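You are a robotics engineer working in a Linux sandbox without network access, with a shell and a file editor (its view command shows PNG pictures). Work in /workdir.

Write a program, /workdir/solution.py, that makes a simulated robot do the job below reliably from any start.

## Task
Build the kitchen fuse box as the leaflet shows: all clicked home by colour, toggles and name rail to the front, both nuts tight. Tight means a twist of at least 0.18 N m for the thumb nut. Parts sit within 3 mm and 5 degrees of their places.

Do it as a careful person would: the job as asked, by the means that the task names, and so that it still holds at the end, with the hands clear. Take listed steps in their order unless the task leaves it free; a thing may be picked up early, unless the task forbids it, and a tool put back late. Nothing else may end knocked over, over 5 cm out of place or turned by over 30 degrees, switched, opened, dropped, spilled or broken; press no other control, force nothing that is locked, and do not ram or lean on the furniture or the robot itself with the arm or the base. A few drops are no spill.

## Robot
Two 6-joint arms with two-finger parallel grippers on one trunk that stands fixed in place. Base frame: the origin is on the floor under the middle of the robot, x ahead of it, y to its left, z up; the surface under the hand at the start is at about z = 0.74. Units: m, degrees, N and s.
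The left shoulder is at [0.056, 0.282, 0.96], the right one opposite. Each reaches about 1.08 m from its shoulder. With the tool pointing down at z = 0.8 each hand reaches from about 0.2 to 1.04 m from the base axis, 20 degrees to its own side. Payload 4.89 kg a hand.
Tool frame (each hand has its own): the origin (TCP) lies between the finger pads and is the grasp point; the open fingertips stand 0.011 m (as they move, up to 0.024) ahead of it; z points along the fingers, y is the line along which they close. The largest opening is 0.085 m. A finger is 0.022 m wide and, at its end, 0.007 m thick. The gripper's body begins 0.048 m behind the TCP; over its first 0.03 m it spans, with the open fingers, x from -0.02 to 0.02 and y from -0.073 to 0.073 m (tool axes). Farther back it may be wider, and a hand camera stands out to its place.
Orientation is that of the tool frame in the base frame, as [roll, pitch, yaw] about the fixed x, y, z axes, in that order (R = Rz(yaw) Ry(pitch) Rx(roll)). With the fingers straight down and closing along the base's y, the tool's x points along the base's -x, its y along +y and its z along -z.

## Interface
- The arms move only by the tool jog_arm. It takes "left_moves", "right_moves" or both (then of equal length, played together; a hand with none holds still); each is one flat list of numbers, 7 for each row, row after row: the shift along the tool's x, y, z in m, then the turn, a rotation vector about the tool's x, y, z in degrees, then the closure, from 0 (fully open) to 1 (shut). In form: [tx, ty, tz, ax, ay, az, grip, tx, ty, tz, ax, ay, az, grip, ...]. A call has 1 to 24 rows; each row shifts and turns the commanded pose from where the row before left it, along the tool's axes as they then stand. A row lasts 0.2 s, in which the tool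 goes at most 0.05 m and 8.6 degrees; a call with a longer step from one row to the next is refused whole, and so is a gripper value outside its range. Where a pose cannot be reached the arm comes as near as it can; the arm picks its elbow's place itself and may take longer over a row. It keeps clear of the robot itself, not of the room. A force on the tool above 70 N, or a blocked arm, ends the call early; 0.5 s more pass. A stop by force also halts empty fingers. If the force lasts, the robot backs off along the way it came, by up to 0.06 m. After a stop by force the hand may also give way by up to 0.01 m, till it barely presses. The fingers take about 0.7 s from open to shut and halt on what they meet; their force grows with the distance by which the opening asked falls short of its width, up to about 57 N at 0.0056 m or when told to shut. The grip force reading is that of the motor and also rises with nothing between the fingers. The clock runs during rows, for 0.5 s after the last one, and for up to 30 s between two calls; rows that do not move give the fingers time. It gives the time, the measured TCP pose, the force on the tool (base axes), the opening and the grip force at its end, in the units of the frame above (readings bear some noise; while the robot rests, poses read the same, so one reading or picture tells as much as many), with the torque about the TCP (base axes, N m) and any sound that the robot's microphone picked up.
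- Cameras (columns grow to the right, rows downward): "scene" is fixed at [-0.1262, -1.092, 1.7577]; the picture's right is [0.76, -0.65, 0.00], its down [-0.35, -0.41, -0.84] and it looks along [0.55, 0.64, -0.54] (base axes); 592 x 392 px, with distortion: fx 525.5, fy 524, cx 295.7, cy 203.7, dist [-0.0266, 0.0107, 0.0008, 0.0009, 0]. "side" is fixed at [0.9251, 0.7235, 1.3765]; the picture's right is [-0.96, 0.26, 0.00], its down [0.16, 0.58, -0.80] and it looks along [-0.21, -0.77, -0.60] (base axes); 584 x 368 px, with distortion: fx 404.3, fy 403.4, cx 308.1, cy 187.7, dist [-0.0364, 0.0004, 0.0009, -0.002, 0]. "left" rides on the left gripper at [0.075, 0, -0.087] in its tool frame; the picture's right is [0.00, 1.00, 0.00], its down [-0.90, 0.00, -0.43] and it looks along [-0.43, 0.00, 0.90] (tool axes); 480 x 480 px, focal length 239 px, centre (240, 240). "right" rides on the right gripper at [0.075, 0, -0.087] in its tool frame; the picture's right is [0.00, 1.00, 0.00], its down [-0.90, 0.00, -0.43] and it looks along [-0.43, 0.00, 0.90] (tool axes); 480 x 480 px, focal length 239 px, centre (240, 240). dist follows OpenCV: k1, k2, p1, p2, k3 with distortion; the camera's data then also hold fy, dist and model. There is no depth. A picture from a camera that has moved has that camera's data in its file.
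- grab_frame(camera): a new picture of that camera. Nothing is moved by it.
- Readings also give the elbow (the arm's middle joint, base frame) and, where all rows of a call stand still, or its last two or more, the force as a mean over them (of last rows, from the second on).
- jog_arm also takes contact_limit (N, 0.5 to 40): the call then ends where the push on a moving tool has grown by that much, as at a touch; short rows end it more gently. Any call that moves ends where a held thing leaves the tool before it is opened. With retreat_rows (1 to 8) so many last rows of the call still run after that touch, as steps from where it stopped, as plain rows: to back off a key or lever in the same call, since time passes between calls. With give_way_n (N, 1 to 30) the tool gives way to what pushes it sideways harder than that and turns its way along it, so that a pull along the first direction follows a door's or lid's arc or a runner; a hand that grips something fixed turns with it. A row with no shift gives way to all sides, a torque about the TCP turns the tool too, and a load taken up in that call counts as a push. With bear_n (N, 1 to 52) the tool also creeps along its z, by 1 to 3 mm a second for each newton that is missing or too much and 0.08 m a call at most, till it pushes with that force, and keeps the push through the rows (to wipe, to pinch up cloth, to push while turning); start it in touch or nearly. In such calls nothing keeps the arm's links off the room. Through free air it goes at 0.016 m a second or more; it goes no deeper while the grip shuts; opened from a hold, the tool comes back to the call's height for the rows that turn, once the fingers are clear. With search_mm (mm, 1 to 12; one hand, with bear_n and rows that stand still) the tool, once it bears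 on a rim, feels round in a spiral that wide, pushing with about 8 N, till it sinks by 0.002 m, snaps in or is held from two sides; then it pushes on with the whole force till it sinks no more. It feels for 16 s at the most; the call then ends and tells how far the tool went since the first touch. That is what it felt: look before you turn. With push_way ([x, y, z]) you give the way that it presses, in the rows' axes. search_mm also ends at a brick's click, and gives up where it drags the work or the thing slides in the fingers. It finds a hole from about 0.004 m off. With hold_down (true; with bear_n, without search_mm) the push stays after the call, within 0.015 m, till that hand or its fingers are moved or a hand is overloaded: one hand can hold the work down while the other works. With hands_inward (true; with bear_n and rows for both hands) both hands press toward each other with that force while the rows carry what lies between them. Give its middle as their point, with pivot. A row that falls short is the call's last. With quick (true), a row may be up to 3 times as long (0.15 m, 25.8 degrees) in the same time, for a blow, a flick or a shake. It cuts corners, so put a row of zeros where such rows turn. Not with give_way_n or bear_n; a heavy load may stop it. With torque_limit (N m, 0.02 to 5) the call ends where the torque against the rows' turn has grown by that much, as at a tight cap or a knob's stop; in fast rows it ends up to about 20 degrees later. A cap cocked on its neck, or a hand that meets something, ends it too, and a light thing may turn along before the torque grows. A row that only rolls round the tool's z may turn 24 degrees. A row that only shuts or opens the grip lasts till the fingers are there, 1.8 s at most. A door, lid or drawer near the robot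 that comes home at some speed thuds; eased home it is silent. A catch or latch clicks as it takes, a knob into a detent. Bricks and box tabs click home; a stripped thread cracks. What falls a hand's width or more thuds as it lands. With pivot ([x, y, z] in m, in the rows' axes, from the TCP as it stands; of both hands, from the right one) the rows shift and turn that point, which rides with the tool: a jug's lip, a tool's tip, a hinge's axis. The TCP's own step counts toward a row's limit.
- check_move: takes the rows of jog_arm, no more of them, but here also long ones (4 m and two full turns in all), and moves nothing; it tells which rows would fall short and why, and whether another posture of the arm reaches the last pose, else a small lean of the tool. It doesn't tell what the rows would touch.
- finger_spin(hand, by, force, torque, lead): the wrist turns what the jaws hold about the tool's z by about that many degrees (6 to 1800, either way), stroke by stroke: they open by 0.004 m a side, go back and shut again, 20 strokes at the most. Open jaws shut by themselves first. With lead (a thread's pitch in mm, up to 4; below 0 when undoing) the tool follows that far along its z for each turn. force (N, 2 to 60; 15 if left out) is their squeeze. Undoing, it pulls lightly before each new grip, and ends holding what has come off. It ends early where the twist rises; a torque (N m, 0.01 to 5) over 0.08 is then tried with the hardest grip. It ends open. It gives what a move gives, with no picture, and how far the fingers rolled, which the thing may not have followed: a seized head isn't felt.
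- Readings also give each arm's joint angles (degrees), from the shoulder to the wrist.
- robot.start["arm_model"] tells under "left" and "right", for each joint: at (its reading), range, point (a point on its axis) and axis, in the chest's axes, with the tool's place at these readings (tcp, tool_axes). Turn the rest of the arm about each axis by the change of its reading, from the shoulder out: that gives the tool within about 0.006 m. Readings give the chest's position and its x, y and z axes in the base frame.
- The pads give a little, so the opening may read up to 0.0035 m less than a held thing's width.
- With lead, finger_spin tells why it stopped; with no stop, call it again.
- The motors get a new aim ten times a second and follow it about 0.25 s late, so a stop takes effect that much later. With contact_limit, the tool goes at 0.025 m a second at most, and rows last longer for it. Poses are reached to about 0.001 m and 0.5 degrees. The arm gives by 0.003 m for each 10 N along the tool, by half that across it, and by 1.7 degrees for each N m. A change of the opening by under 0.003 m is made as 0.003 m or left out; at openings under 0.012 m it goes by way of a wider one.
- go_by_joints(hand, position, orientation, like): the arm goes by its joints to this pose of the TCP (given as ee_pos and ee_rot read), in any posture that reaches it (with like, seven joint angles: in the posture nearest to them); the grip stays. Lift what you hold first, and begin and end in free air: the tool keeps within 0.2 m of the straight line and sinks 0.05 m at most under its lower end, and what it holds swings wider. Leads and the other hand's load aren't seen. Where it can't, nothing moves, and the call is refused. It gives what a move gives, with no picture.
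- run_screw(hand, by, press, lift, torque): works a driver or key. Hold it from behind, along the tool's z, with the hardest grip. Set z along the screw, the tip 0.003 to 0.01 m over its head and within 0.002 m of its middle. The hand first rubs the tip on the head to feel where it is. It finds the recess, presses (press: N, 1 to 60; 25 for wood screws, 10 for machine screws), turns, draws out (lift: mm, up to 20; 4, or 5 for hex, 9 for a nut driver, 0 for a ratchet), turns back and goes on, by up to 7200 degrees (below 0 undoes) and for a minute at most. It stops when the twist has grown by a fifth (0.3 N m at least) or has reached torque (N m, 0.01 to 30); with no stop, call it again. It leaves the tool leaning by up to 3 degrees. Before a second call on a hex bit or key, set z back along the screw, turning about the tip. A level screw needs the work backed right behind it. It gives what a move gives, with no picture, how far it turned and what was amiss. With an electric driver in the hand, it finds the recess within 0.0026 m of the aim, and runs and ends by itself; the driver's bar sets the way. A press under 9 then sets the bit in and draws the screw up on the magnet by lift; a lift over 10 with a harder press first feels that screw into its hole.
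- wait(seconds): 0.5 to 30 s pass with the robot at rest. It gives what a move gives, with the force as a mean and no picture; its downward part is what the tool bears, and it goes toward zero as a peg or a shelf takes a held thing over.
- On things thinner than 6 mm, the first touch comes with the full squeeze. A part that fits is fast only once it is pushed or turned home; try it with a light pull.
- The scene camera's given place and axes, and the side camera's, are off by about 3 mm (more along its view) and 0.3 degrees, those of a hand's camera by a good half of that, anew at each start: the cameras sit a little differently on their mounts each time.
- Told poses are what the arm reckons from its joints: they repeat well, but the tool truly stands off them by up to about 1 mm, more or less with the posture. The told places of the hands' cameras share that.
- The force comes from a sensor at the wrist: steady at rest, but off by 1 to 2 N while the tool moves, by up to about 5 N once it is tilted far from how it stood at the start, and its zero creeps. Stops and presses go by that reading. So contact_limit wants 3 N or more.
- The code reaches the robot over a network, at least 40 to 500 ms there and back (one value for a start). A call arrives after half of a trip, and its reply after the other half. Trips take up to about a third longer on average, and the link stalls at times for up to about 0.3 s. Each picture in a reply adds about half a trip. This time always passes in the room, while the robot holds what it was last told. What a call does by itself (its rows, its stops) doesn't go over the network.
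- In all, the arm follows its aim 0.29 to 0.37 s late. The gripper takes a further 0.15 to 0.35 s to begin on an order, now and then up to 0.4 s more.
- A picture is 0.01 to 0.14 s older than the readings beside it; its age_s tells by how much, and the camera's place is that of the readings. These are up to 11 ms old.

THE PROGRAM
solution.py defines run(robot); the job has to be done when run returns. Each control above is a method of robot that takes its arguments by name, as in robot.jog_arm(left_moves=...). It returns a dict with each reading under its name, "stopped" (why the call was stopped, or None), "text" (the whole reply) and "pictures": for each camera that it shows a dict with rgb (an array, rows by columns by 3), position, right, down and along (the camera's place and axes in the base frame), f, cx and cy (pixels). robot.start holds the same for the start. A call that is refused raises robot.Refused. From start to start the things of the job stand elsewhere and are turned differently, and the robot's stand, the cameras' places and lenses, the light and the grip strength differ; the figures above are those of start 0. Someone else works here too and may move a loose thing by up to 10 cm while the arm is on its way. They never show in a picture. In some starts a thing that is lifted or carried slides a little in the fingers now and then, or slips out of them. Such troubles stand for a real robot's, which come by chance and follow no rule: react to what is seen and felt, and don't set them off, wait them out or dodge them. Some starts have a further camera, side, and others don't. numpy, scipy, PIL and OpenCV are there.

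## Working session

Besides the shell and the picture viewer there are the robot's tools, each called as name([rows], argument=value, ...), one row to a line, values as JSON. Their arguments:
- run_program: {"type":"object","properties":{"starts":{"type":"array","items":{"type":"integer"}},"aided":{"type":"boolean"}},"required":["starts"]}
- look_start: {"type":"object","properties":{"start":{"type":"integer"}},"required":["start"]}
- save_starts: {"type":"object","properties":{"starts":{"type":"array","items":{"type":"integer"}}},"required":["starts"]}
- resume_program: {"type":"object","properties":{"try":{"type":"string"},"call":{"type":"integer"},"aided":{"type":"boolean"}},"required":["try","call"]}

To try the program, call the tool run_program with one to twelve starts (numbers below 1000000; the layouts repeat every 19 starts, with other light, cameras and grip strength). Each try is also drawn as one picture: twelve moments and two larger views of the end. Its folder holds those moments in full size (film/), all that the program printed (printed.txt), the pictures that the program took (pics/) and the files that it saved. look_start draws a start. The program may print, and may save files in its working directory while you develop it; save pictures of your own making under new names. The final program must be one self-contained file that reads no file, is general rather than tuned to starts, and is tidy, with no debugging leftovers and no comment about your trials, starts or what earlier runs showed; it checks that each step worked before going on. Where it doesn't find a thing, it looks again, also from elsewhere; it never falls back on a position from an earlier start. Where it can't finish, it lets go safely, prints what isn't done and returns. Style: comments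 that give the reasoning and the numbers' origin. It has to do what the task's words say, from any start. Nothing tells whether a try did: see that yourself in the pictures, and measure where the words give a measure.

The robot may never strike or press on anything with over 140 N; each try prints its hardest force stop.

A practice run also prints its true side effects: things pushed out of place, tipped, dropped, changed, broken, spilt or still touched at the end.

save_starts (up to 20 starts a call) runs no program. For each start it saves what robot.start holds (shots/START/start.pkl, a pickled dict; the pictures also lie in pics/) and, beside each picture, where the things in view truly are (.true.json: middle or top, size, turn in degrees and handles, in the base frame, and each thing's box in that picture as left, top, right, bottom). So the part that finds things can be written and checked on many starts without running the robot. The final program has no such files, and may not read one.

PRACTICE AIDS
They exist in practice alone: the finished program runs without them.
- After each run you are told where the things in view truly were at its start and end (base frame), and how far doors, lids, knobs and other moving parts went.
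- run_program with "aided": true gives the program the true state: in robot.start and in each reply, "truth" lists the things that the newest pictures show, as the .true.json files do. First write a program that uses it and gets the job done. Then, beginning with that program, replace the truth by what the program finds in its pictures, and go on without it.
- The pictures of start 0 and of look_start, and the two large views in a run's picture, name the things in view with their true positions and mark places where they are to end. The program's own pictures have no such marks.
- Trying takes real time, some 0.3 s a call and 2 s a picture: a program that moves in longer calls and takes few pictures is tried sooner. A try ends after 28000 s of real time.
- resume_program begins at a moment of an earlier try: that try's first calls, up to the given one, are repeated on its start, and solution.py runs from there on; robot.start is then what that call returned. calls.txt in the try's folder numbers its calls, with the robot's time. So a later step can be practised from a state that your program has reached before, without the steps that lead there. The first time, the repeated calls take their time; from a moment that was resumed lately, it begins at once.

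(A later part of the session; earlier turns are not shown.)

run_program(starts=[321,322,323,324,325,326,327,328,329,330,331,332])

```text
start 321: the program ran to its end; ended at 1023 s after 441 calls; force stops 0; side effects: none; picture: runs/021_start321/film.png
truly, at the start (base frame, m): fuse box cover middle [0.845, 0.277, 0.787], turned -90.0 degrees; earth leakage switch middle [0.664, -0.177, 0.769], turned 130.0 degrees; hob breaker middle [0.835, -0.33, 0.787], turned -90.0 degrees; appliance breaker middle [0.705, -0.27, 0.787], turned -90.0 degrees; appliance breaker middle [0.835, -0.19, 0.787], turned -90.0 degrees; socket breaker middle [0.705, -0.375, 0.787], turned -90.0 degrees; socket breaker middle [0.835, -0.26, 0.787], turned -90.0 degrees; light breaker middle [0.705, -0.322, 0.787], turned -90.0 degrees; neutral bar middle [0.921, -0.123, 0.758], turned 65.0 degrees; earth bar middle [0.952, 0.13, 0.758], turned -90.0 degrees; comb busbar middle [0.676, 0.315, 0.774], turned -90.0 degrees; thumb nut middle [0.655, 0.19, 0.758], turned -90.0 degrees; thumb nut middle [0.715, 0.19, 0.758], turned -90.0 degrees; fuse box base middle [0.755, 0.0, 0.8], turned -90.0 degrees; wiring board middle [0.785, 0.0, 0.756], turned -90.0 degrees
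truly, at the end (base frame, m): fuse box cover middle [0.754, 0.0, 0.814], turned -89.0 degrees; earth leakage switch middle [0.755, 0.053, 0.814], turned -90.0 degrees; hob breaker middle [0.755, 0.026, 0.814], turned -90.0 degrees; appliance breaker middle [0.755, -0.01, 0.814], turned -90.0 degrees; appliance breaker middle [0.755, 0.008, 0.814], turned -90.0 degrees; socket breaker middle [0.755, -0.046, 0.814], turned -90.0 degrees; socket breaker middle [0.755, -0.028, 0.814], turned -90.0 degrees; light breaker middle [0.755, -0.064, 0.814], turned -90.0 degrees; neutral bar middle [0.814, 0.045, 0.788], turned -90.0 degrees; earth bar middle [0.814, -0.045, 0.788], turned 90.0 degrees; comb busbar middle [0.714, -0.001, 0.824], turned -90.0 degrees; thumb nut middle [0.755, -0.101, 0.845], turned -110.0 degrees; thumb nut middle [0.755, 0.099, 0.845], turned -96.0 degrees
Trying again: the left hand has fallen short
Trying again: the left hand has fallen short
Trying again: the left hand has fallen short
Trying again: things round the earth leakage switch are not as they were seen
Trying again: things round the earth leakage switch are not as they were seen
The fuse box is built.

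start 322: the program ran to its end; ended at 1035 s after 422 calls; force stops 0; side effects: none; picture: runs/021_start322/film.png
truly, at the start (base frame, m): fuse box cover middle [0.945, 0.227, 0.787], turned -90.0 degrees; earth leakage switch middle [0.818, -0.25, 0.769], turned 176.0 degrees; hob breaker middle [0.935, -0.38, 0.787], turned -90.0 degrees; appliance breaker middle [0.805, -0.32, 0.787], turned -90.0 degrees; appliance breaker middle [0.935, -0.24, 0.787], turned -90.0 degrees; socket breaker middle [0.805, -0.425, 0.787], turned -90.0 degrees; socket breaker middle [0.935, -0.31, 0.787], turned -90.0 degrees; light breaker middle [0.805, -0.372, 0.787], turned -90.0 degrees; neutral bar middle [1.017, -0.064, 0.758], turned -172.0 degrees; earth bar middle [1.037, 0.027, 0.758], turned -82.0 degrees; comb busbar middle [0.776, 0.265, 0.774], turned -90.0 degrees; thumb nut middle [0.755, 0.14, 0.758], turned -90.0 degrees; thumb nut middle [0.829, 0.139, 0.758], turned 36.0 degrees
truly, at the end (base frame, m): fuse box cover middle [0.857, -0.049, 0.814], turned -90.0 degrees; earth leakage switch middle [0.856, 0.004, 0.814], turned -91.0 degrees; hob breaker middle [0.856, -0.023, 0.814], turned -90.0 degrees; appliance breaker middle [0.856, -0.059, 0.814], turned -90.0 degrees; appliance breaker middle [0.856, -0.041, 0.814], turned -90.0 degrees; socket breaker middle [0.856, -0.095, 0.814], turned -90.0 degrees; socket breaker middle [0.856, -0.077, 0.814], turned -90.0 degrees; light breaker middle [0.856, -0.113, 0.814], turned -90.0 degrees; neutral bar middle [0.915, -0.005, 0.788], turned -90.0 degrees; earth bar middle [0.915, -0.095, 0.788], turned 90.0 degrees; comb busbar middle [0.815, -0.049, 0.824], turned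 -90.0 degrees; thumb nut middle [0.856, -0.15, 0.845], turned -140.0 degrees; thumb nut middle [0.856, 0.05, 0.845], turned -1.0 degrees
Trying again: things round the neutral bar are not as they were seen
Trying again: the earth bar seems to be out of reach
Trying again: things round the earth leakage switch are not as they were seen
The fuse box is built.

start 323: the program ran to its end; ended at 1042 s after 372 calls; force stops 0; side effects: none; picture: runs/021_start323/film.png
truly, at the start (base frame, m): fuse box cover middle [0.845, 0.277, 0.787], turned -90.0 degrees; earth leakage switch middle [0.646, -0.197, 0.769], turned -78.0 degrees; hob breaker middle [0.835, -0.33, 0.787], turned -90.0 degrees; appliance breaker middle [0.705, -0.27, 0.787], turned -90.0 degrees; appliance breaker middle [0.835, -0.19, 0.787], turned -90.0 degrees; socket breaker middle [0.705, -0.375, 0.787], turned -90.0 degrees; socket breaker middle [0.835, -0.26, 0.787], turned -90.0 degrees; light breaker middle [0.705, -0.322, 0.787], turned -90.0 degrees; neutral bar middle [0.918, -0.034, 0.758], turned -159.0 degrees; earth bar middle [0.895, 0.025, 0.758], turned 158.0 degrees; comb busbar middle [0.676, 0.315, 0.774], turned -90.0 degrees; thumb nut middle [0.655, 0.19, 0.758], turned -90.0 degrees; thumb nut middle [0.716, 0.209, 0.758], turned 97.0 degrees
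truly, at the end (base frame, m): fuse box cover middle [0.757, 0.002, 0.814], turned -90.0 degrees; earth leakage switch middle [0.756, 0.055, 0.814], turned -90.0 degrees; hob breaker middle [0.756, 0.028, 0.814], turned -90.0 degrees; appliance breaker middle [0.756, -0.008, 0.814], turned -89.0 degrees; appliance breaker middle [0.756, 0.01, 0.814], turned -90.0 degrees; socket breaker middle [0.756, -0.044, 0.814], turned -90.0 degrees; socket breaker middle [0.756, -0.026, 0.814], turned -90.0 degrees; light breaker middle [0.756, -0.062, 0.814], turned -90.0 degrees; neutral bar middle [0.815, 0.046, 0.788], turned -90.0 degrees; earth bar middle [0.815, -0.044, 0.788], turned 90.0 degrees; comb busbar middle [0.715, 0.001, 0.824], turned -90.0 degrees; thumb nut middle [0.756, -0.099, 0.845], turned -83.0 degrees; thumb nut middle [0.756, 0.101, 0.845], turned 71.0 degrees
Trying again: things round the cover are not as they were seen
The fuse box is built.

start 324: the program ran to its end; ended at 871 s after 367 calls; force stops 0; side effects: none; picture: runs/021_start324/film.png
truly, at the start (base frame, m): fuse box cover middle [0.845, 0.327, 0.787], turned -90.0 degrees; earth leakage switch middle [0.685, -0.136, 0.769], turned -90.0 degrees; hob breaker middle [0.835, -0.28, 0.787], turned -90.0 degrees; appliance breaker middle [0.705, -0.22, 0.787], turned -90.0 degrees; appliance breaker middle [0.835, -0.14, 0.787], turned -90.0 degrees; socket breaker middle [0.705, -0.325, 0.787], turned -90.0 degrees; socket breaker middle [0.835, -0.21, 0.787], turned -90.0 degrees; light breaker middle [0.705, -0.272, 0.787], turned -90.0 degrees; neutral bar middle [0.899, -0.046, 0.758], turned -115.0 degrees; earth bar middle [0.948, 0.21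, 0.758], turned 90.0 degrees; comb busbar middle [0.676, 0.365, 0.774], turned -90.0 degrees; thumb nut middle [0.655, 0.24, 0.758], turned -90.0 degrees; thumb nut middle [0.734, 0.249, 0.758], turned -112.0 degrees; fuse box base middle [0.755, 0.05, 0.8], turned -90.0 degrees; wiring board middle [0.785, 0.05, 0.756], turned -90.0 degrees
truly, at the end (base frame, m): fuse box cover middle [0.757, 0.052, 0.814], turned -90.0 degrees; earth leakage switch middle [0.756, 0.105, 0.814], turned -89.0 degrees; hob breaker middle [0.756, 0.078, 0.814], turned -90.0 degrees; appliance breaker middle [0.756, 0.042, 0.814], turned -90.0 degrees; appliance breaker middle [0.756, 0.06, 0.814], turned -90.0 degrees; socket breaker middle [0.756, 0.006, 0.814], turned -90.0 degrees; socket breaker middle [0.756, 0.024, 0.814], turned -91.0 degrees; light breaker middle [0.756, -0.012, 0.814], turned -90.0 degrees; neutral bar middle [0.815, 0.096, 0.788], turned -90.0 degrees; earth bar middle [0.815, 0.006, 0.788], turned 90.0 degrees; comb busbar middle [0.715, 0.05, 0.824], turned -90.0 degrees; thumb nut middle [0.756, -0.049, 0.845], turned -64.0 degrees; thumb nut middle [0.756, 0.151, 0.845], turned -129.0 degrees
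Trying again: the earth leakage switch has left the fingers
The fuse box is built.

start 325: the program ran to its end; ended at 847 s after 371 calls; force stops 0; side effects: none; picture: runs/021_start325/film.png
truly, at the start (base frame, m): fuse box cover middle [0.745, 0.227, 0.787], turned -90.0 degrees; earth leakage switch middle [0.605, -0.25, 0.787], turned -90.0 degrees; hob breaker middle [0.735, -0.38, 0.787], turned -90.0 degrees; appliance breaker middle [0.605, -0.32, 0.787], turned -90.0 degrees; appliance breaker middle [0.735, -0.24, 0.787], turned -90.0 degrees; socket breaker middle [0.605, -0.425, 0.787], turned -90.0 degrees; socket breaker middle [0.735, -0.31, 0.787], turned -90.0 degrees; light breaker middle [0.605, -0.372, 0.787], turned -90.0 degrees; neutral bar middle [0.81, -0.11, 0.762], turned -96.0 degrees; earth bar middle [0.798, 0.071, 0.758], turned -13.0 degrees; comb busbar middle [0.576, 0.265, 0.774], turned -90.0 degrees; thumb nut middle [0.555, 0.14, 0.758], turned -90.0 degrees; thumb nut middle [0.615, 0.14, 0.758], turned -90.0 degrees; fuse box base middle [0.655, -0.05, 0.8], turned -90.0 degrees; wiring board middle [0.685, -0.05, 0.756], turned -90.0 degrees
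truly, at the end (base frame, m): fuse box cover middle [0.655, -0.05, 0.814], turned -90.0 degrees; earth leakage switch middle [0.654, 0.005, 0.814], turned -90.0 degrees; hob breaker middle [0.654, -0.022, 0.814], turned -90.0 degrees; appliance breaker middle [0.655, -0.058, 0.814], turned -90.0 degrees; appliance breaker middle [0.655, -0.04, 0.814], turned -90.0 degrees; socket breaker middle [0.655, -0.094, 0.814], turned -90.0 degrees; socket breaker middle [0.655, -0.076, 0.814], turned -90.0 degrees; light breaker middle [0.655, -0.112, 0.814], turned -90.0 degrees; neutral bar middle [0.713, -0.004, 0.788], turned -90.0 degrees; earth bar middle [0.714, -0.094, 0.788], turned 90.0 degrees; comb busbar middle [0.613, -0.049, 0.824], turned -90.0 degrees; thumb nut middle [0.654, 0.051, 0.845], turned -96.0 degrees; thumb nut middle [0.655, -0.149, 0.845], turned -107.0 degrees
Trying again: the fingers have missed the neutral bar
Trying again: the neutral bar does not go home
The fuse box is built.

start 326: the program ran to its end; ended at 1653 s after 637 calls; force stops 0; side effects: none; picture: runs/021_start326/film.png
truly, at the start (base frame, m): fuse box cover middle [0.845, 0.227, 0.787], turned -90.0 degrees; earth leakage switch middle [0.705, -0.25, 0.787], turned -90.0 degrees; hob breaker middle [0.835, -0.38, 0.787], turned -90.0 degrees; appliance breaker middle [0.705, -0.32, 0.787], turned -90.0 degrees; appliance breaker middle [0.835, -0.24, 0.787], turned -90.0 degrees; socket breaker middle [0.705, -0.425, 0.787], turned -90.0 degrees; socket breaker middle [0.835, -0.31, 0.787], turned -90.0 degrees; light breaker middle [0.705, -0.372, 0.787], turned -90.0 degrees; neutral bar middle [0.945, -0.126, 0.758], turned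 97.0 degrees; earth bar middle [0.906, 0.055, 0.758], turned 92.0 degrees; comb busbar middle [0.676, 0.265, 0.774], turned -90.0 degrees; thumb nut middle [0.655, 0.14, 0.758], turned -90.0 degrees; thumb nut middle [0.731, 0.136, 0.758], turned -122.0 degrees; fuse box base middle [0.755, -0.05, 0.8], turned -90.0 degrees
truly, at the end (base frame, m): fuse box cover middle [0.732, -0.049, 0.814], turned -98.0 degrees; earth leakage switch middle [0.739, 0.005, 0.814], turned -97.0 degrees; hob breaker middle [0.735, -0.022, 0.814], turned -97.0 degrees; appliance breaker middle [0.733, -0.04, 0.814], turned -97.0 degrees; appliance breaker middle [0.731, -0.057, 0.814], turned -97.0 degrees; socket breaker middle [0.728, -0.075, 0.814], turned -97.0 degrees; socket breaker middle [0.726, -0.093, 0.814], turned -98.0 degrees; light breaker middle [0.724, -0.111, 0.814], turned -97.0 degrees; neutral bar middle [0.796, -0.012, 0.788], turned -98.0 degrees; earth bar middle [0.784, -0.101, 0.788], turned -97.0 degrees; comb busbar middle [0.691, -0.043, 0.824], turned -98.0 degrees; thumb nut middle [0.719, -0.148, 0.845], turned -76.0 degrees; thumb nut middle [0.745, 0.051, 0.845], turned -137.0 degrees; fuse box base middle [0.732, -0.049, 0.8], turned -97.0 degrees; wiring board middle [0.785, -0.05, 0.756], turned -90.0 degrees; fuse box leaflet middle [1.095, -0.03, 0.873], turned -90.0 degrees
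truly, parts that move: hinge adjusting screw turns from 0 (shut) to 360 (open) degrees: 0 at the start, 0 to 0 on the way, 0 at the end
Trying again: the yellow breaker has left the fingers
Trying again: the nut does not get tight
Trying again: the thumb nut cannot be lifted
Trying again: the thumb nut cannot be lifted
Trying again: the thumb nut cannot be lifted
Trying again: the thumb nut cannot be lifted
Trying again: the thumb nut cannot be lifted
Trying again: the thumb nut cannot be lifted
Trying again: the thumb nut cannot be lifted
Trying again: the thumb nut cannot be lifted
Trying again: the thumb nut cannot be lifted
Trying again: the thumb nut cannot be lifted
Trying again: the thumb nut cannot be lifted
Trying again: the thumb nut cannot be lifted
Trying again: the thumb nut cannot be lifted
dev limit

start 327: the program ran to its end; ended at 907 s after 371 calls; force stops 0; side effects: none; picture: runs/021_start327/film.png
truly, at the start (base frame, m): fuse box cover middle [0.895, 0.227, 0.787], turned -90.0 degrees; earth leakage switch middle [0.661, -0.361, 0.769], turned -177.0 degrees; hob breaker middle [0.885, -0.38, 0.787], turned -90.0 degrees; appliance breaker middle [0.755, -0.32, 0.787], turned -90.0 degrees; appliance breaker middle [0.885, -0.24, 0.787], turned -90.0 degrees; socket breaker middle [0.755, -0.425, 0.787], turned -90.0 degrees; socket breaker middle [0.885, -0.31, 0.787], turned -90.0 degrees; light breaker middle [0.755, -0.372, 0.787], turned -90.0 degrees; neutral bar middle [0.925, -0.084, 0.758], turned -106.0 degrees; earth bar middle [0.931, 0.031, 0.758], turned 63.0 degrees; comb busbar middle [0.726, 0.265, 0.774], turned -90.0 degrees; thumb nut middle [0.705, 0.14, 0.758], turned -90.0 degrees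; thumb nut middle [0.765, 0.14, 0.758], turned -90.0 degrees; fuse box base middle [0.805, -0.05, 0.8], turned -90.0 degrees; wiring board middle [0.835, -0.05, 0.756], turned -90.0 degrees
truly, at the end (base frame, m): fuse box cover middle [0.806, -0.052, 0.814], turned -90.0 degrees; earth leakage switch middle [0.806, 0.004, 0.814], turned -90.0 degrees; hob breaker middle [0.806, -0.023, 0.814], turned -90.0 degrees; appliance breaker middle [0.806, -0.059, 0.814], turned -90.0 degrees; appliance breaker middle [0.806, -0.041, 0.814], turned -90.0 degrees; socket breaker middle [0.806, -0.095, 0.814], turned -90.0 degrees; socket breaker middle [0.806, -0.077, 0.814], turned -90.0 degrees; light breaker middle [0.805, -0.113, 0.814], turned -90.0 degrees; neutral bar middle [0.865, -0.005, 0.788], turned -90.0 degrees; earth bar middle [0.865, -0.095, 0.788], turned 90.0 degrees; comb busbar middle [0.765, -0.05, 0.824], turned -90.0 degrees; thumb nut middle [0.805, -0.15, 0.845], turned -139.0 degrees; thumb nut middle [0.806, 0.05, 0.845], turned -113.0 degrees
The fuse box is built.

start 328: the program ran to its end; ended at 949 s after 395 calls; force stops 0; side effects: none; picture: runs/021_start328/film.png
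truly, at the start (base frame, m): fuse box cover middle [0.795, 0.377, 0.787], turned -90.0 degrees; earth leakage switch middle [0.844, 0.134, 0.769], turned -134.0 degrees; hob breaker middle [0.785, -0.23, 0.787], turned -90.0 degrees; appliance breaker middle [0.655, -0.17, 0.787], turned -90.0 degrees; appliance breaker middle [0.785, -0.09, 0.787], turned -90.0 degrees; socket breaker middle [0.655, -0.275, 0.787], turned -90.0 degrees; socket breaker middle [0.785, -0.16, 0.787], turned -90.0 degrees; light breaker middle [0.655, -0.222, 0.787], turned -90.0 degrees; neutral bar middle [0.868, 0.033, 0.758], turned 83.0 degrees; earth bar middle [0.903, 0.262, 0.758], turned 100.0 degrees; comb busbar middle [0.626, 0.415, 0.774], turned -90.0 degrees; thumb nut middle [0.605, 0.29, 0.758], turned -90.0 degrees; thumb nut middle [0.665, 0.29, 0.758], turned -90.0 degrees; fuse box base middle [0.705, 0.1, 0.8], turned -90.0 degrees; wiring board middle [0.735, 0.1, 0.756], turned -90.0 degrees
truly, at the end (base frame, m): fuse box cover middle [0.704, 0.1, 0.814], turned -90.0 degrees; earth leakage switch middle [0.704, 0.155, 0.814], turned -90.0 degrees; hob breaker middle [0.704, 0.128, 0.814], turned -90.0 degrees; appliance breaker middle [0.704, 0.092, 0.814], turned -90.0 degrees; appliance breaker middle [0.704, 0.11, 0.814], turned -90.0 degrees; socket breaker middle [0.704, 0.056, 0.814], turned -90.0 degrees; socket breaker middle [0.704, 0.074, 0.814], turned -90.0 degrees; light breaker middle [0.704, 0.038, 0.814], turned -90.0 degrees; neutral bar middle [0.763, 0.146, 0.788], turned 90.0 degrees; earth bar middle [0.763, 0.056, 0.788], turned 90.0 degrees; comb busbar middle [0.663, 0.101, 0.824], turned -90.0 degrees; thumb nut middle [0.703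, 0.001, 0.845], turned -155.0 degrees; thumb nut middle [0.704, 0.201, 0.845], turned -100.0 degrees
The fuse box is built.

start 329: the program ran to its end; ended at 1578 s after 613 calls; force stops 0; side effects: none; picture: runs/021_start329/film.png
truly, at the start (base frame, m): fuse box cover middle [0.745, 0.227, 0.787], turned -90.0 degrees; earth leakage switch middle [0.521, -0.296, 0.769], turned 168.0 degrees; hob breaker middle [0.735, -0.38, 0.787], turned -90.0 degrees; appliance breaker middle [0.605, -0.32, 0.787], turned -90.0 degrees; appliance breaker middle [0.735, -0.24, 0.787], turned -90.0 degrees; socket breaker middle [0.605, -0.425, 0.787], turned -90.0 degrees; socket breaker middle [0.735, -0.31, 0.787], turned -90.0 degrees; light breaker middle [0.605, -0.372, 0.787], turned -90.0 degrees; neutral bar middle [0.786, -0.121, 0.758], turned 94.0 degrees; earth bar middle [0.51, -0.048, 0.757], turned 53.0 degrees; comb busbar middle [0.576, 0.265, 0.774], turned -90.0 degrees; thumb nut middle [0.555, 0.14, 0.758], turned -90.0 degrees; thumb nut middle [0.607, 0.133, 0.758], turned -143.0 degrees; fuse box base middle [0.655, -0.05, 0.8], turned -90.0 degrees; wiring board middle [0.685, -0.05, 0.756], turned -90.0 degrees
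truly, at the end (base frame, m): fuse box cover middle [0.644, -0.056, 0.814], turned -95.0 degrees; earth leakage switch middle [0.649, -0.002, 0.814], turned -95.0 degrees; hob breaker middle [0.647, -0.029, 0.814], turned -95.0 degrees; appliance breaker middle [0.644, -0.065, 0.814], turned -95.0 degrees; appliance breaker middle [0.645, -0.047, 0.814], turned -95.0 degrees; socket breaker middle [0.641, -0.101, 0.814], turned -95.0 degrees; socket breaker middle [0.642, -0.083, 0.814], turned -95.0 degrees; light breaker middle [0.639, -0.119, 0.814], turned -94.0 degrees; neutral bar middle [0.707, -0.016, 0.788], turned 85.0 degrees; earth bar middle [0.7, -0.106, 0.788], turned 85.0 degrees; comb busbar middle [0.603, -0.053, 0.824], turned -95.0 degrees; thumb nut middle [0.653, 0.044, 0.845], turned -102.0 degrees; thumb nut middle [0.636, -0.156, 0.847], turned -139.0 degrees; fuse box base middle [0.644, -0.056, 0.8], turned -95.0 degrees; wiring board middle [0.685, -0.05, 0.756], turned -90.0 degrees; fuse box leaflet middle [0.979, -0.038, 0.873], turned -87.0 degrees
Trying again: things round the neutral bar are not as they were seen
Trying again: the nut does not get tight
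Trying again: the thumb nut cannot be lifted
Trying again: the thumb nut cannot be lifted
Trying again: the thumb nut cannot be lifted
Trying again: the thumb nut cannot be lifted
Trying again: the thumb nut cannot be lifted
Trying again: the thumb nut cannot be lifted
Trying again: the thumb nut cannot be lifted
Trying again: the thumb nut cannot be lifted
Trying again: the thumb nut cannot be lifted
Trying again: the thumb nut cannot be lifted
Trying again: the thumb nut cannot be lifted
Trying again: the thumb nut cannot be lifted
Trying again: the thumb nut cannot be lifted
dev limit

start 330: the program ran to its end; ended at 1067 s after 436 calls; force stops 0; side effects: none; picture: runs/021_start330/film.png
truly, at the start (base frame, m): fuse box cover middle [0.895, 0.377, 0.787], turned -90.0 degrees; earth leakage switch middle [0.78, -0.095, 0.769], turned -161.0 degrees; hob breaker middle [0.885, -0.23, 0.787], turned -90.0 degrees; appliance breaker middle [0.755, -0.17, 0.787], turned -90.0 degrees; appliance breaker middle [0.885, -0.09, 0.787], turned -90.0 degrees; socket breaker middle [0.755, -0.275, 0.787], turned -90.0 degrees; socket breaker middle [0.885, -0.16, 0.787], turned -90.0 degrees; light breaker middle [0.755, -0.222, 0.787], turned -90.0 degrees; neutral bar middle [0.974, 0.02, 0.758], turned 161.0 degrees; earth bar middle [0.959, 0.217, 0.758], turned 169.0 degrees; comb busbar middle [0.726, 0.415, 0.774], turned -90.0 degrees; thumb nut middle [0.705, 0.29, 0.758], turned -90.0 degrees; thumb nut middle [0.765, 0.29, 0.758], turned -90.0 degrees
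truly, at the end (base frame, m): fuse box cover middle [0.806, 0.101, 0.814], turned -90.0 degrees; earth leakage switch middle [0.805, 0.154, 0.814], turned -90.0 degrees; hob breaker middle [0.805, 0.127, 0.814], turned -89.0 degrees; appliance breaker middle [0.805, 0.091, 0.814], turned -89.0 degrees; appliance breaker middle [0.805, 0.109, 0.814], turned -90.0 degrees; socket breaker middle [0.805, 0.055, 0.814], turned -90.0 degrees; socket breaker middle [0.805, 0.073, 0.814], turned -90.0 degrees; light breaker middle [0.805, 0.037, 0.814], turned -90.0 degrees; neutral bar middle [0.864, 0.145, 0.788], turned 90.0 degrees; earth bar middle [0.864, 0.055, 0.788], turned 90.0 degrees; comb busbar middle [0.764, 0.099, 0.824], turned -90.0 degrees; thumb nut middle [0.805, 0.0, 0.845], turned -68.0 degrees; thumb nut middle [0.805, 0.2, 0.845], turned -97.0 degrees
Trying again: things round the earth bar are not as they were seen
Trying again: things round the earth bar are not as they were seen
Trying again: the earth leakage switch does not go home
The fuse box is built.

start 331: the program ran to its end; ended at 1119 s after 411 calls; force stops 0; side effects: none; picture: runs/021_start331/film.png
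truly, at the start (base frame, m): fuse box cover middle [0.795, 0.327, 0.787], turned -90.0 degrees; earth leakage switch middle [0.596, -0.113, 0.769], turned 109.0 degrees; hob breaker middle [0.785, -0.28, 0.787], turned -90.0 degrees; appliance breaker middle [0.655, -0.22, 0.787], turned -90.0 degrees; appliance breaker middle [0.785, -0.14, 0.787], turned -90.0 degrees; socket breaker middle [0.655, -0.325, 0.787], turned -90.0 degrees; socket breaker middle [0.785, -0.21, 0.787], turned -90.0 degrees; light breaker middle [0.655, -0.272, 0.787], turned -90.0 degrees; neutral bar middle [0.871, -0.111, 0.758], turned 48.0 degrees; earth bar middle [0.824, 0.074, 0.758], turned 83.0 degrees; comb busbar middle [0.626, 0.365, 0.774], turned -90.0 degrees; thumb nut middle [0.605, 0.24, 0.758], turned -90.0 degrees; thumb nut middle [0.665, 0.24, 0.758], turned -90.0 degrees; fuse box base middle [0.705, 0.05, 0.8], turned -90.0 degrees; wiring board middle [0.735, 0.05, 0.756], turned -90.0 degrees
truly, at the end (base frame, m): fuse box cover middle [0.707, 0.049, 0.814], turned -90.0 degrees; earth leakage switch middle [0.706, 0.103, 0.814], turned -90.0 degrees; hob breaker middle [0.706, 0.076, 0.814], turned -90.0 degrees; appliance breaker middle [0.706, 0.04, 0.814], turned -90.0 degrees; appliance breaker middle [0.706, 0.058, 0.814], turned -90.0 degrees; socket breaker middle [0.706, 0.004, 0.814], turned -90.0 degrees; socket breaker middle [0.706, 0.022, 0.814], turned -90.0 degrees; light breaker middle [0.706, -0.014, 0.814], turned -90.0 degrees; neutral bar middle [0.765, 0.095, 0.788], turned -90.0 degrees; earth bar middle [0.765, 0.005, 0.788], turned -90.0 degrees; comb busbar middle [0.665, 0.049, 0.824], turned -90.0 degrees; thumb nut middle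 [0.706, -0.051, 0.845], turned -167.0 degrees; thumb nut middle [0.706, 0.149, 0.845], turned -99.0 degrees
Trying again: things round the earth leakage switch are not as they were seen
Trying again: things round the earth leakage switch are not as they were seen
Trying again: things round the earth leakage switch are not as they were seen
Trying again: the fingers have missed the neutral bar
The fuse box is built.

start 332: the program ran to its end; ended at 812 s after 363 calls; force stops 0; side effects: none; picture: runs/021_start332/film.png
truly, at the start (base frame, m): fuse box cover middle [0.945, 0.177, 0.787], turned -90.0 degrees; earth leakage switch middle [0.747, -0.269, 0.769], turned 84.0 degrees; hob breaker middle [0.935, -0.43, 0.787], turned -90.0 degrees; appliance breaker middle [0.805, -0.37, 0.787], turned -90.0 degrees; appliance breaker middle [0.935, -0.29, 0.787], turned -90.0 degrees; socket breaker middle [0.805, -0.475, 0.787], turned -90.0 degrees; socket breaker middle [0.935, -0.36, 0.787], turned -90.0 degrees; light breaker middle [0.805, -0.422, 0.787], turned -90.0 degrees; neutral bar middle [0.989, -0.259, 0.758], turned -2.0 degrees; earth bar middle [1.044, -0.067, 0.758], turned 118.0 degrees; comb busbar middle [0.776, 0.215, 0.774], turned -90.0 degrees; thumb nut middle [0.755, 0.09, 0.758], turned -90.0 degrees; thumb nut middle [0.815, 0.09, 0.758], turned -90.0 degrees
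truly, at the end (base frame, m): fuse box cover middle [0.857, -0.102, 0.814], turned -90.0 degrees; earth leakage switch middle [0.856, -0.046, 0.814], turned -90.0 degrees; hob breaker middle [0.856, -0.073, 0.814], turned -90.0 degrees; appliance breaker middle [0.856, -0.109, 0.814], turned -90.0 degrees; appliance breaker middle [0.856, -0.091, 0.814], turned -90.0 degrees; socket breaker middle [0.856, -0.145, 0.814], turned -90.0 degrees; socket breaker middle [0.856, -0.127, 0.814], turned -90.0 degrees; light breaker middle [0.856, -0.163, 0.814], turned -91.0 degrees; neutral bar middle [0.915, -0.055, 0.788], turned 90.0 degrees; earth bar middle [0.915, -0.145, 0.788], turned 90.0 degrees; comb busbar middle [0.815, -0.1, 0.824], turned -90.0 degrees; thumb nut middle [0.855, -0.2, 0.845], turned -123.0 degrees; thumb nut middle [0.856, 0.0, 0.845], turned -114.0 degrees
The fuse box is built.
```

```bash
cd /workdir; for r in 326 329; do echo == $r; t=$(grep "STEP thumb nut" runs/021_start$r/log.txt | head -1 | awk '{print int($1)}'); sed '/Traceback/,$d' runs/021_start$r/log.txt | awk -v a=$t '$1>=a' | grep -Ev "review|pic |carry" | sed -E 's/ +/ /g' | cut -c1-420 | head -52; done
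```

```text
== 326
 655.3 c327 cover [-0.47 -0.75 1.38] [0.28 0.12 0.02]
 655.3 c327 STEP thumb nut
 655.3 c327 plan thumb nut left seat (0, 0) cost 30 tests 2/530 room 6.0 6.0 zone 0 lean 0 0 w 27.0 43 37 tip [-0. 0. 6.5]
 664.5 c331 shut 26.8 [ 0.44 -0.2 0.35]
 669.8 c334 box 0.56 0.57 [1.53 0.3 0.55] [-0.02 0.07 -0.28]
 669.8 c334 held 0.45 other 0.47 moved [-0.81 0.02 -0.25] [-1.63 0.14 0.81] [-0.02 -0.04 0. ]
 673.5 c338 box 0.55 0.54 [1.58 0.25 0.02] [ 0. 0.02 -0.4 ]
 673.5 c338 held 0.49 other 0.50 moved [-0.19 0.1 0.24] [-0.81 0.14 1.1 ] [-0.08 -0.04 0. ]
 678.6 c342 contact [-0.32 -0.12 8.88] [-0.49 0.37 0.46]
 696.0 c343 searched [-0.17 -0.66 5.98]
 696.9 c344 press 8 [12.01 -3.53 5.96] [-0.1 0.1 0. ] 
 697.8 c345 gap 5.98
 705.0 c348 regrip 26.8 [0.8 3.5 2.4] [ 0.09 0.08 -0.01] -166.03
 708.9 c349 stroke 331.81 [-8.9 2.5 1.2] [0.07 0.22 0. ] 
 715.0 c350 regrip 26.8 [0.1 0.3 2.9] [ 0.06 0.03 -0.01] -165.7
 718.9 c351 stroke 331.62 [-0.3 -0.1 -0.1] [ 0. -0.14 0. ] 
 724.7 c352 regrip 26.8 [0.5 0.7 3. ] [ 0.05 0.07 -0.03] -165.79
 730.2 c353 stroke 331.63 [ 0.6 -0.7 0.5] [-0.12 0.03 0. ] 
 736.1 c354 regrip 26.8 [ 0. -0.4 2.6] [ 0.13 0.04 -0.03] -166.25
 740.0 c355 stroke 331.93 [ 0.5 -0.3 0.5] [0.07 0.08 0. ] 
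 745.9 c356 regrip 26.8 [0.3 0. 2.3] [ 0.09 0.04 -0.01] -166.0
 749.5 c357 stroke 331.86 [ 1.6 -0.3 0.2] [ 0. 0.13 -0.01] 
 755.2 c358 regrip 26.4 [ 0.6 -0.8 2.9] [ 0.38 -0.06 -0.04] -165.87
 758.7 c359 stroke 331.84 [ 0.6 -1.2 0.4] [0.17 0.05 0. ] 
 785.0 c360 SPIN {'hand': 'left', 'by': 540, 'force': 30, 'torque': 0.27, 'lead': 1} 0.0, 0.6] | right_mean force: [0.71, -0.16, 0.29] | right_moment: [0.01, 0.1, -0.01] | right_opening: 0.0851 | right_grip_force: 0.0 | right_joint angles: [-46.9, -12.1, 0.0, 108.5, 96.4, 90.0, -47.1] | right_elbow: [0.0042, -0.35, 1.376] | chest position: [0.0, 0.0, 0.9601] | chest axes: [[1.0, 0.0, 0.0], [0.0, 1.0, 0.0], [0.0, 0.0,
 785.0 c360 STOP the twist at the wrist rose to the torque asked for
 787.6 c362 STEP thumb nut
 787.6 c362 plan thumb nut left seat (0, 0) cost 32 tests 5/528 room 6.0 6.0 zone 0 lean 0 0 w 27.0 43 37 tip [0. 0. 6.5]
 796.7 c366 shut 26.8 [ 0.87 -0.45 1.16]
 807.7 c370 box 0.47 0.46 [ 0.96 -2.1 1.08] [ 0.04 -0.03 0.27]
 807.7 c370 held 0.40 other 0.42 moved [0.22 0.19 0.24] [-0.31 0.17 1.28] [-0.05 -0.03 0. ]
 811.7 c374 box 0.52 0.48 [ 0.84 -2.53 1.4 ] [ 0.04 -0.06 0.74]
 811.7 c374 held 0.41 other 0.41 moved [0.04 0.04 0.04] [-0. 0.04 0.11] [-0.03 -0.02 -0. ]
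 816.8 c378 contact [-0. -0.13 9.43] [-0.18 1.36 -0.15]
 834.5 c379 searched [-0.53 -6.28 3.74]
 835.4 c380 press 8 [-12.08 11.46 8.55] [ 0.1 -0.1 0. ] 
 836.2 c381 gap 3.74
 843.7 c384 regrip 26.4 [0.4 0.6 2.2] [-0.06 0.01 0. ] -166.15
 848.0 c385 stroke 332.14 [12.1 -3.2 -0.4] [ 0.29 -0.16 0. ] 
 854.3 c386 regrip 26.0 [3.1 1.1 1.6] [ 0.14 0. -0.01] -166.49
 859.2 c387 stroke 332.34 [4.8 0.1 0.9] [0.28 0.02 0. ] 
 865.5 c388 regrip 26.4 [1.9 1.9 1.5] [ 0.11 -0.16 -0.06] -166.39
 869.7 c389 stroke 332.04 [5.6 0.9 0.5] [0.43 0.05 0. ] 
 875.8 c390 regrip 26.4 [1.2 1.5 1.1] [ 0.16 -0.15 -0.04] -166.2
 879.7 c391 stroke 332.04 [ 1.6 2.1 -0.1] [ 0.3 -0.03 -0.01] 
 885.4 c392 regrip 26.4 [1.9 1.5 0.6] [ 0.05 0.02 -0.04] -166.26
 889.3 c393 stroke 331.74 [2.4 1.6 0.7] [ 0.43 0.01 -0.01] 
 895.1 c394 regrip 26.4 [ 1.5 -0.4 2.1] [ 0.2 0.1 -0.04] -165.77
 899.4 c395 stroke 331.51 [2.8 0.2 1.1] [0.34 0.05 0. ] 
 954.0 c396 SPIN {'hand': 'left', 'by': 540, 'force': 30, 'torque': 0.27, 'lead': 1} ht_contact_force: [-0.4, 0.5, 0.5] | right_mean force: [-0.48, 0.57, 0.34] | right_moment: [-0.05, -0.08, -0.01] | right_opening: 0.0851 | right_grip_force: 0.0 | right_joint angles: [-46.9, -12.1, 0.0, 108.5, 96.4, 90.0, -47.1] | right_elbow: [0.0042, -0.35, 1.376] | chest position: [0.0, 0.0, 0.9601] | chest axes: [[1.0, 0.0, 0.0],
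 954.0 c396 STOP the grip shut on nothing
 959.1 c399 SPIN {'hand': 'left', 'by': 540, 'force': 30, 'torque': 0.27, 'lead': 1} t_force: [-0.3, 0.4, 0.9] | right_mean force: [-0.23, 0.11, 0.72] | right_moment: [-0.04, -0.04, -0.03] | right_opening: 0.0851 | right_grip_force: 0.1 | right_joint angles: [-46.9, -12.1, 0.0, 108.5, 96.4, 90.0, -47.1] | right_elbow: [0.0042, -0.35, 1.376] | chest position: [0.0, 0.0, 0.9601] | chest axes: [[1.0, 0.0, 0.0], [0.0, 1.
== 329
 588.3 c298 cover [-0.41 -0.96 0.69] [-0.13 -0.01 -0.01]
 588.3 c298 STEP thumb nut
 588.3 c298 plan thumb nut right seat (0, 0) cost 29 tests 2/506 room 6.0 6.0 zone 0 lean 0 0 w 27.0 43 37 tip [-0. 0. 6.5]
 597.5 c302 shut 26.7 [-0.1 -0.03 -0.05]
 603.2 c305 box 0.65 0.55 [-0.14 0.98 0.12] [-0.03 0.02 -0.03]
 603.2 c305 held 0.51 other 0.51 moved [-0.53 0.02 -0.46] [-0.53 0.02 -0.51] [ 0.07 -0.03 -0. ]
 607.2 c309 box 0.64 0.52 [-0.32 1.22 0.5 ] [-0.02 0.03 -0.07]
 607.2 c309 held 0.52 other 0.52 moved [ 0.04 0.02 -0.08] [-0. 0.01 -0.02] [ 0.06 -0.03 0. ]
 612.8 c313 contact [ 0.12 -0.08 6.42] [0.78 0.33 1.33]
 613.7 c314 press 8 [-3.32 -1.97 7.13] [ 0.1 0. -0.1] 
 614.7 c315 gap 6.42
 622.1 c318 regrip 26.1 [-0.4 0.8 2.3] [-0.02 0.06 0. ] -165.53
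 626.6 c319 stroke 331.76 [-1.1 3.5 0. ] [-0.1 -0.01 0.03] 
 632.5 c320 regrip 26.1 [-0.1 0.2 2.3] [-0.09 0.06 0.02] -166.44
 636.1 c321 stroke 332.02 [-0.7 3.2 -0.1] [0.1 0.06 0.03] 
 641.9 c322 regrip 26.4 [-0.6 0.5 2. ] [-0.08 0. -0.03] -166.08
 646.2 c323 stroke 331.96 [0. 2.7 0. ] [0.16 0.1 0.02] 
 652.0 c324 regrip 26.4 [-0.2 0.1 2.5] [-0.06 0.03 -0.01] -166.09
 656.3 c325 stroke 331.74 [ 0.4 0. -0.4] [-0.06 0.05 0.01] 
 662.1 c326 regrip 26.4 [-0.3 0.1 2.4] [-0.08 0.03 0. ] -165.92
 665.7 c327 stroke 331.8 [ 0.5 0. -0.1] [0.11 0.17 0.03] 
 671.7 c328 regrip 26.7 [-0.1 0.2 2.3] [-0.09 0.03 0. ] -165.91
 675.2 c329 stroke 331.67 [ 0.1 0.4 -0.2] [-0.07 0.01 0.03] 
 711.1 c330 SPIN {'hand': 'right', 'by': 540, 'force': 30, 'torque': 0.27, 'lead': 1} .6, 0.0] | right_mean force: [0.1, 0.67, -0.19] | right_moment: [-0.12, -0.01, -0.01] | right_opening: 0.04 | right_grip_force: 0.1 | right_joint angles: [28.3, 43.1, 0.0, 70.9, 113.8, 90.4, -9.5] | right_elbow: [0.312, -0.276, 1.2698] | chest position: [0.0001, 0.0001, 0.96] | chest axes: [[1.0, 0.0, 0.0], [0.0, 1.0, 0.0], [0.0, 0.
 711.1 c330 STOP the twist at the wrist rose to the torque asked for
 713.9 c332 STEP thumb nut
 713.9 c332 plan thumb nut right seat (0, 0) cost 30 tests 6/528 room 6.0 6.0 zone 0 lean 0 0 w 27.0 43 37 tip [0. 0. 6.5]
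 722.3 c336 shut 26.7 [0.21 0.69 0.08]
 733.1 c340 box 0.68 0.54 [-1.3 2.13 -0.01] [-0.05 0.05 -0.07]
 733.1 c340 held 0.69 other 0.69 moved [ 0.03 -0.04 -0.11] [ 0.03 -0.04 -0.1 ] [ 0.06 -0.02 -0. ]
 736.9 c344 box 0.73 0.53 [-1.24 1.94 0.12] [-0.03 0.06 -0.07]
 736.9 c344 held 0.66 other 0.66 moved [ 0.08 -0.02 -0.12] [ 0.24 -0.01 -0.39] [ 0.05 -0.01 0. ]
 742.1 c348 contact [-0.06 -0.47 9.94] [-1.16 -0.38 0.68]
 759.9 c349 searched [ 0.19 -0.31 6.04]
 760.8 c350 press 8 [14.54 -0.78 6.48] [-0.5 -0.2 -0.1] 
 761.8 c351 gap 5.94
 768.0 c354 regrip 26.4 [-2.4 -3.7 2. ] [-0.15 0.01 -0.11] -165.95
 769.4 c355 STOP stopped in row 4 (right hand): the torque grew by the amount asked; the commanded pose is now the measured one
 769.4 c355 stroke 46.85 [ 1.2 1.7 -0.4] [-0.17 0. 0.01] 
 815.6 c356 SPIN {'hand': 'right', 'by': 540, 'force': 30, 'torque': 0.27, 'lead': 1} _ee_rot: [179.7, -0.6, 132.5] | right_contact_force: [0.2, 0.1, -0.5] | right_mean force: [0.59, 0.51, -0.57] | right_moment: [-0.05, 0.03, -0.01] | right_opening: 0.0853 | right_grip_force: 0.0 | right_joint angles: [12.3, 29.0, 0.0, 96.1, 125.2, 89.3, 59.8] | right_elbow: [0.2599, -0.369, 1.332] | chest position: [0.0001, 0.0001, 
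 823.1 c359 regrip 26.7 [-1.3 -5.4 2. ] [-0.25 0.12 0.01] -165.91
 824.4 c360 STOP stopped in row 3 (right hand): the torque grew by the amount asked; the commanded pose is now the measured one
 824.4 c360 stroke 15.9 [-0.1 -0.8 -0.2] [-0.11 0.03 -0.01] 
 857.4 c361 SPIN {'hand': 'right', 'by': 540, 'force': 30, 'torque': 0.27, 'lead': 1} e_rot: [-179.7, -0.3, 163.9] | right_contact_force: [0.1, 0.0, -0.3] | right_mean force: [0.25, 0.02, -0.37] | right_moment: [-0.04, 0.03, -0.01] | right_opening: 0.0409 | right_grip_force: 0.0 | right_joint angles: [12.6, 29.3, 0.0, 94.8, 123.7, 90.2, 28.8] | right_elbow: [0.261, -0.3681, 1.3311] | chest position: [0.0001, 0.0001, 
 864.0 c364 regrip 26.7 [-1.2 -5.5 2.4] [-0.22 0.15 0.02] -166.42
 865.2 c365 STOP stopped in row 3 (right hand): the torque grew by the amount asked; the commanded pose is now the measured one
 865.2 c365 stroke 24.64 [-0.9 -0.6 -0.1] [-0.02 -0.14 -0.02] 
 898.0 c366 SPIN {'hand': 'right', 'by': 540, 'force': 30, 'torque': 0.27, 'lead': 1} ght_ee_rot: [-179.4, 0.2, 154.6] | right_contact_force: [0.6, 0.4, -0.5] | right_mean force: [0.37, 0.14, -0.38] | right_moment: [-0.1, 0.1, -0.01] | right_opening: 0.0409 | right_grip_force: 0.0 | right_joint angles: [12.8, 29.4, 0.0, 94.7, 123.9, 90.5, 38.2] | right_elbow: [0.262, -0.3669, 1.33] | chest position: [0.0001, 0.0001, 
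 898.0 c366 TROUBLE the nut does not get tight
 909.0 c376 inspect [99.64 0.57] 4
 909.0 c376 box 0.61 0.91 [ 1.91 -2.88 0.63] [ 0.04 -0.04 -2.05]
 909.0 c376 found thumb nut 0.74 [101.46 -6.94 95.92] up [-0. -0. 1.]
```

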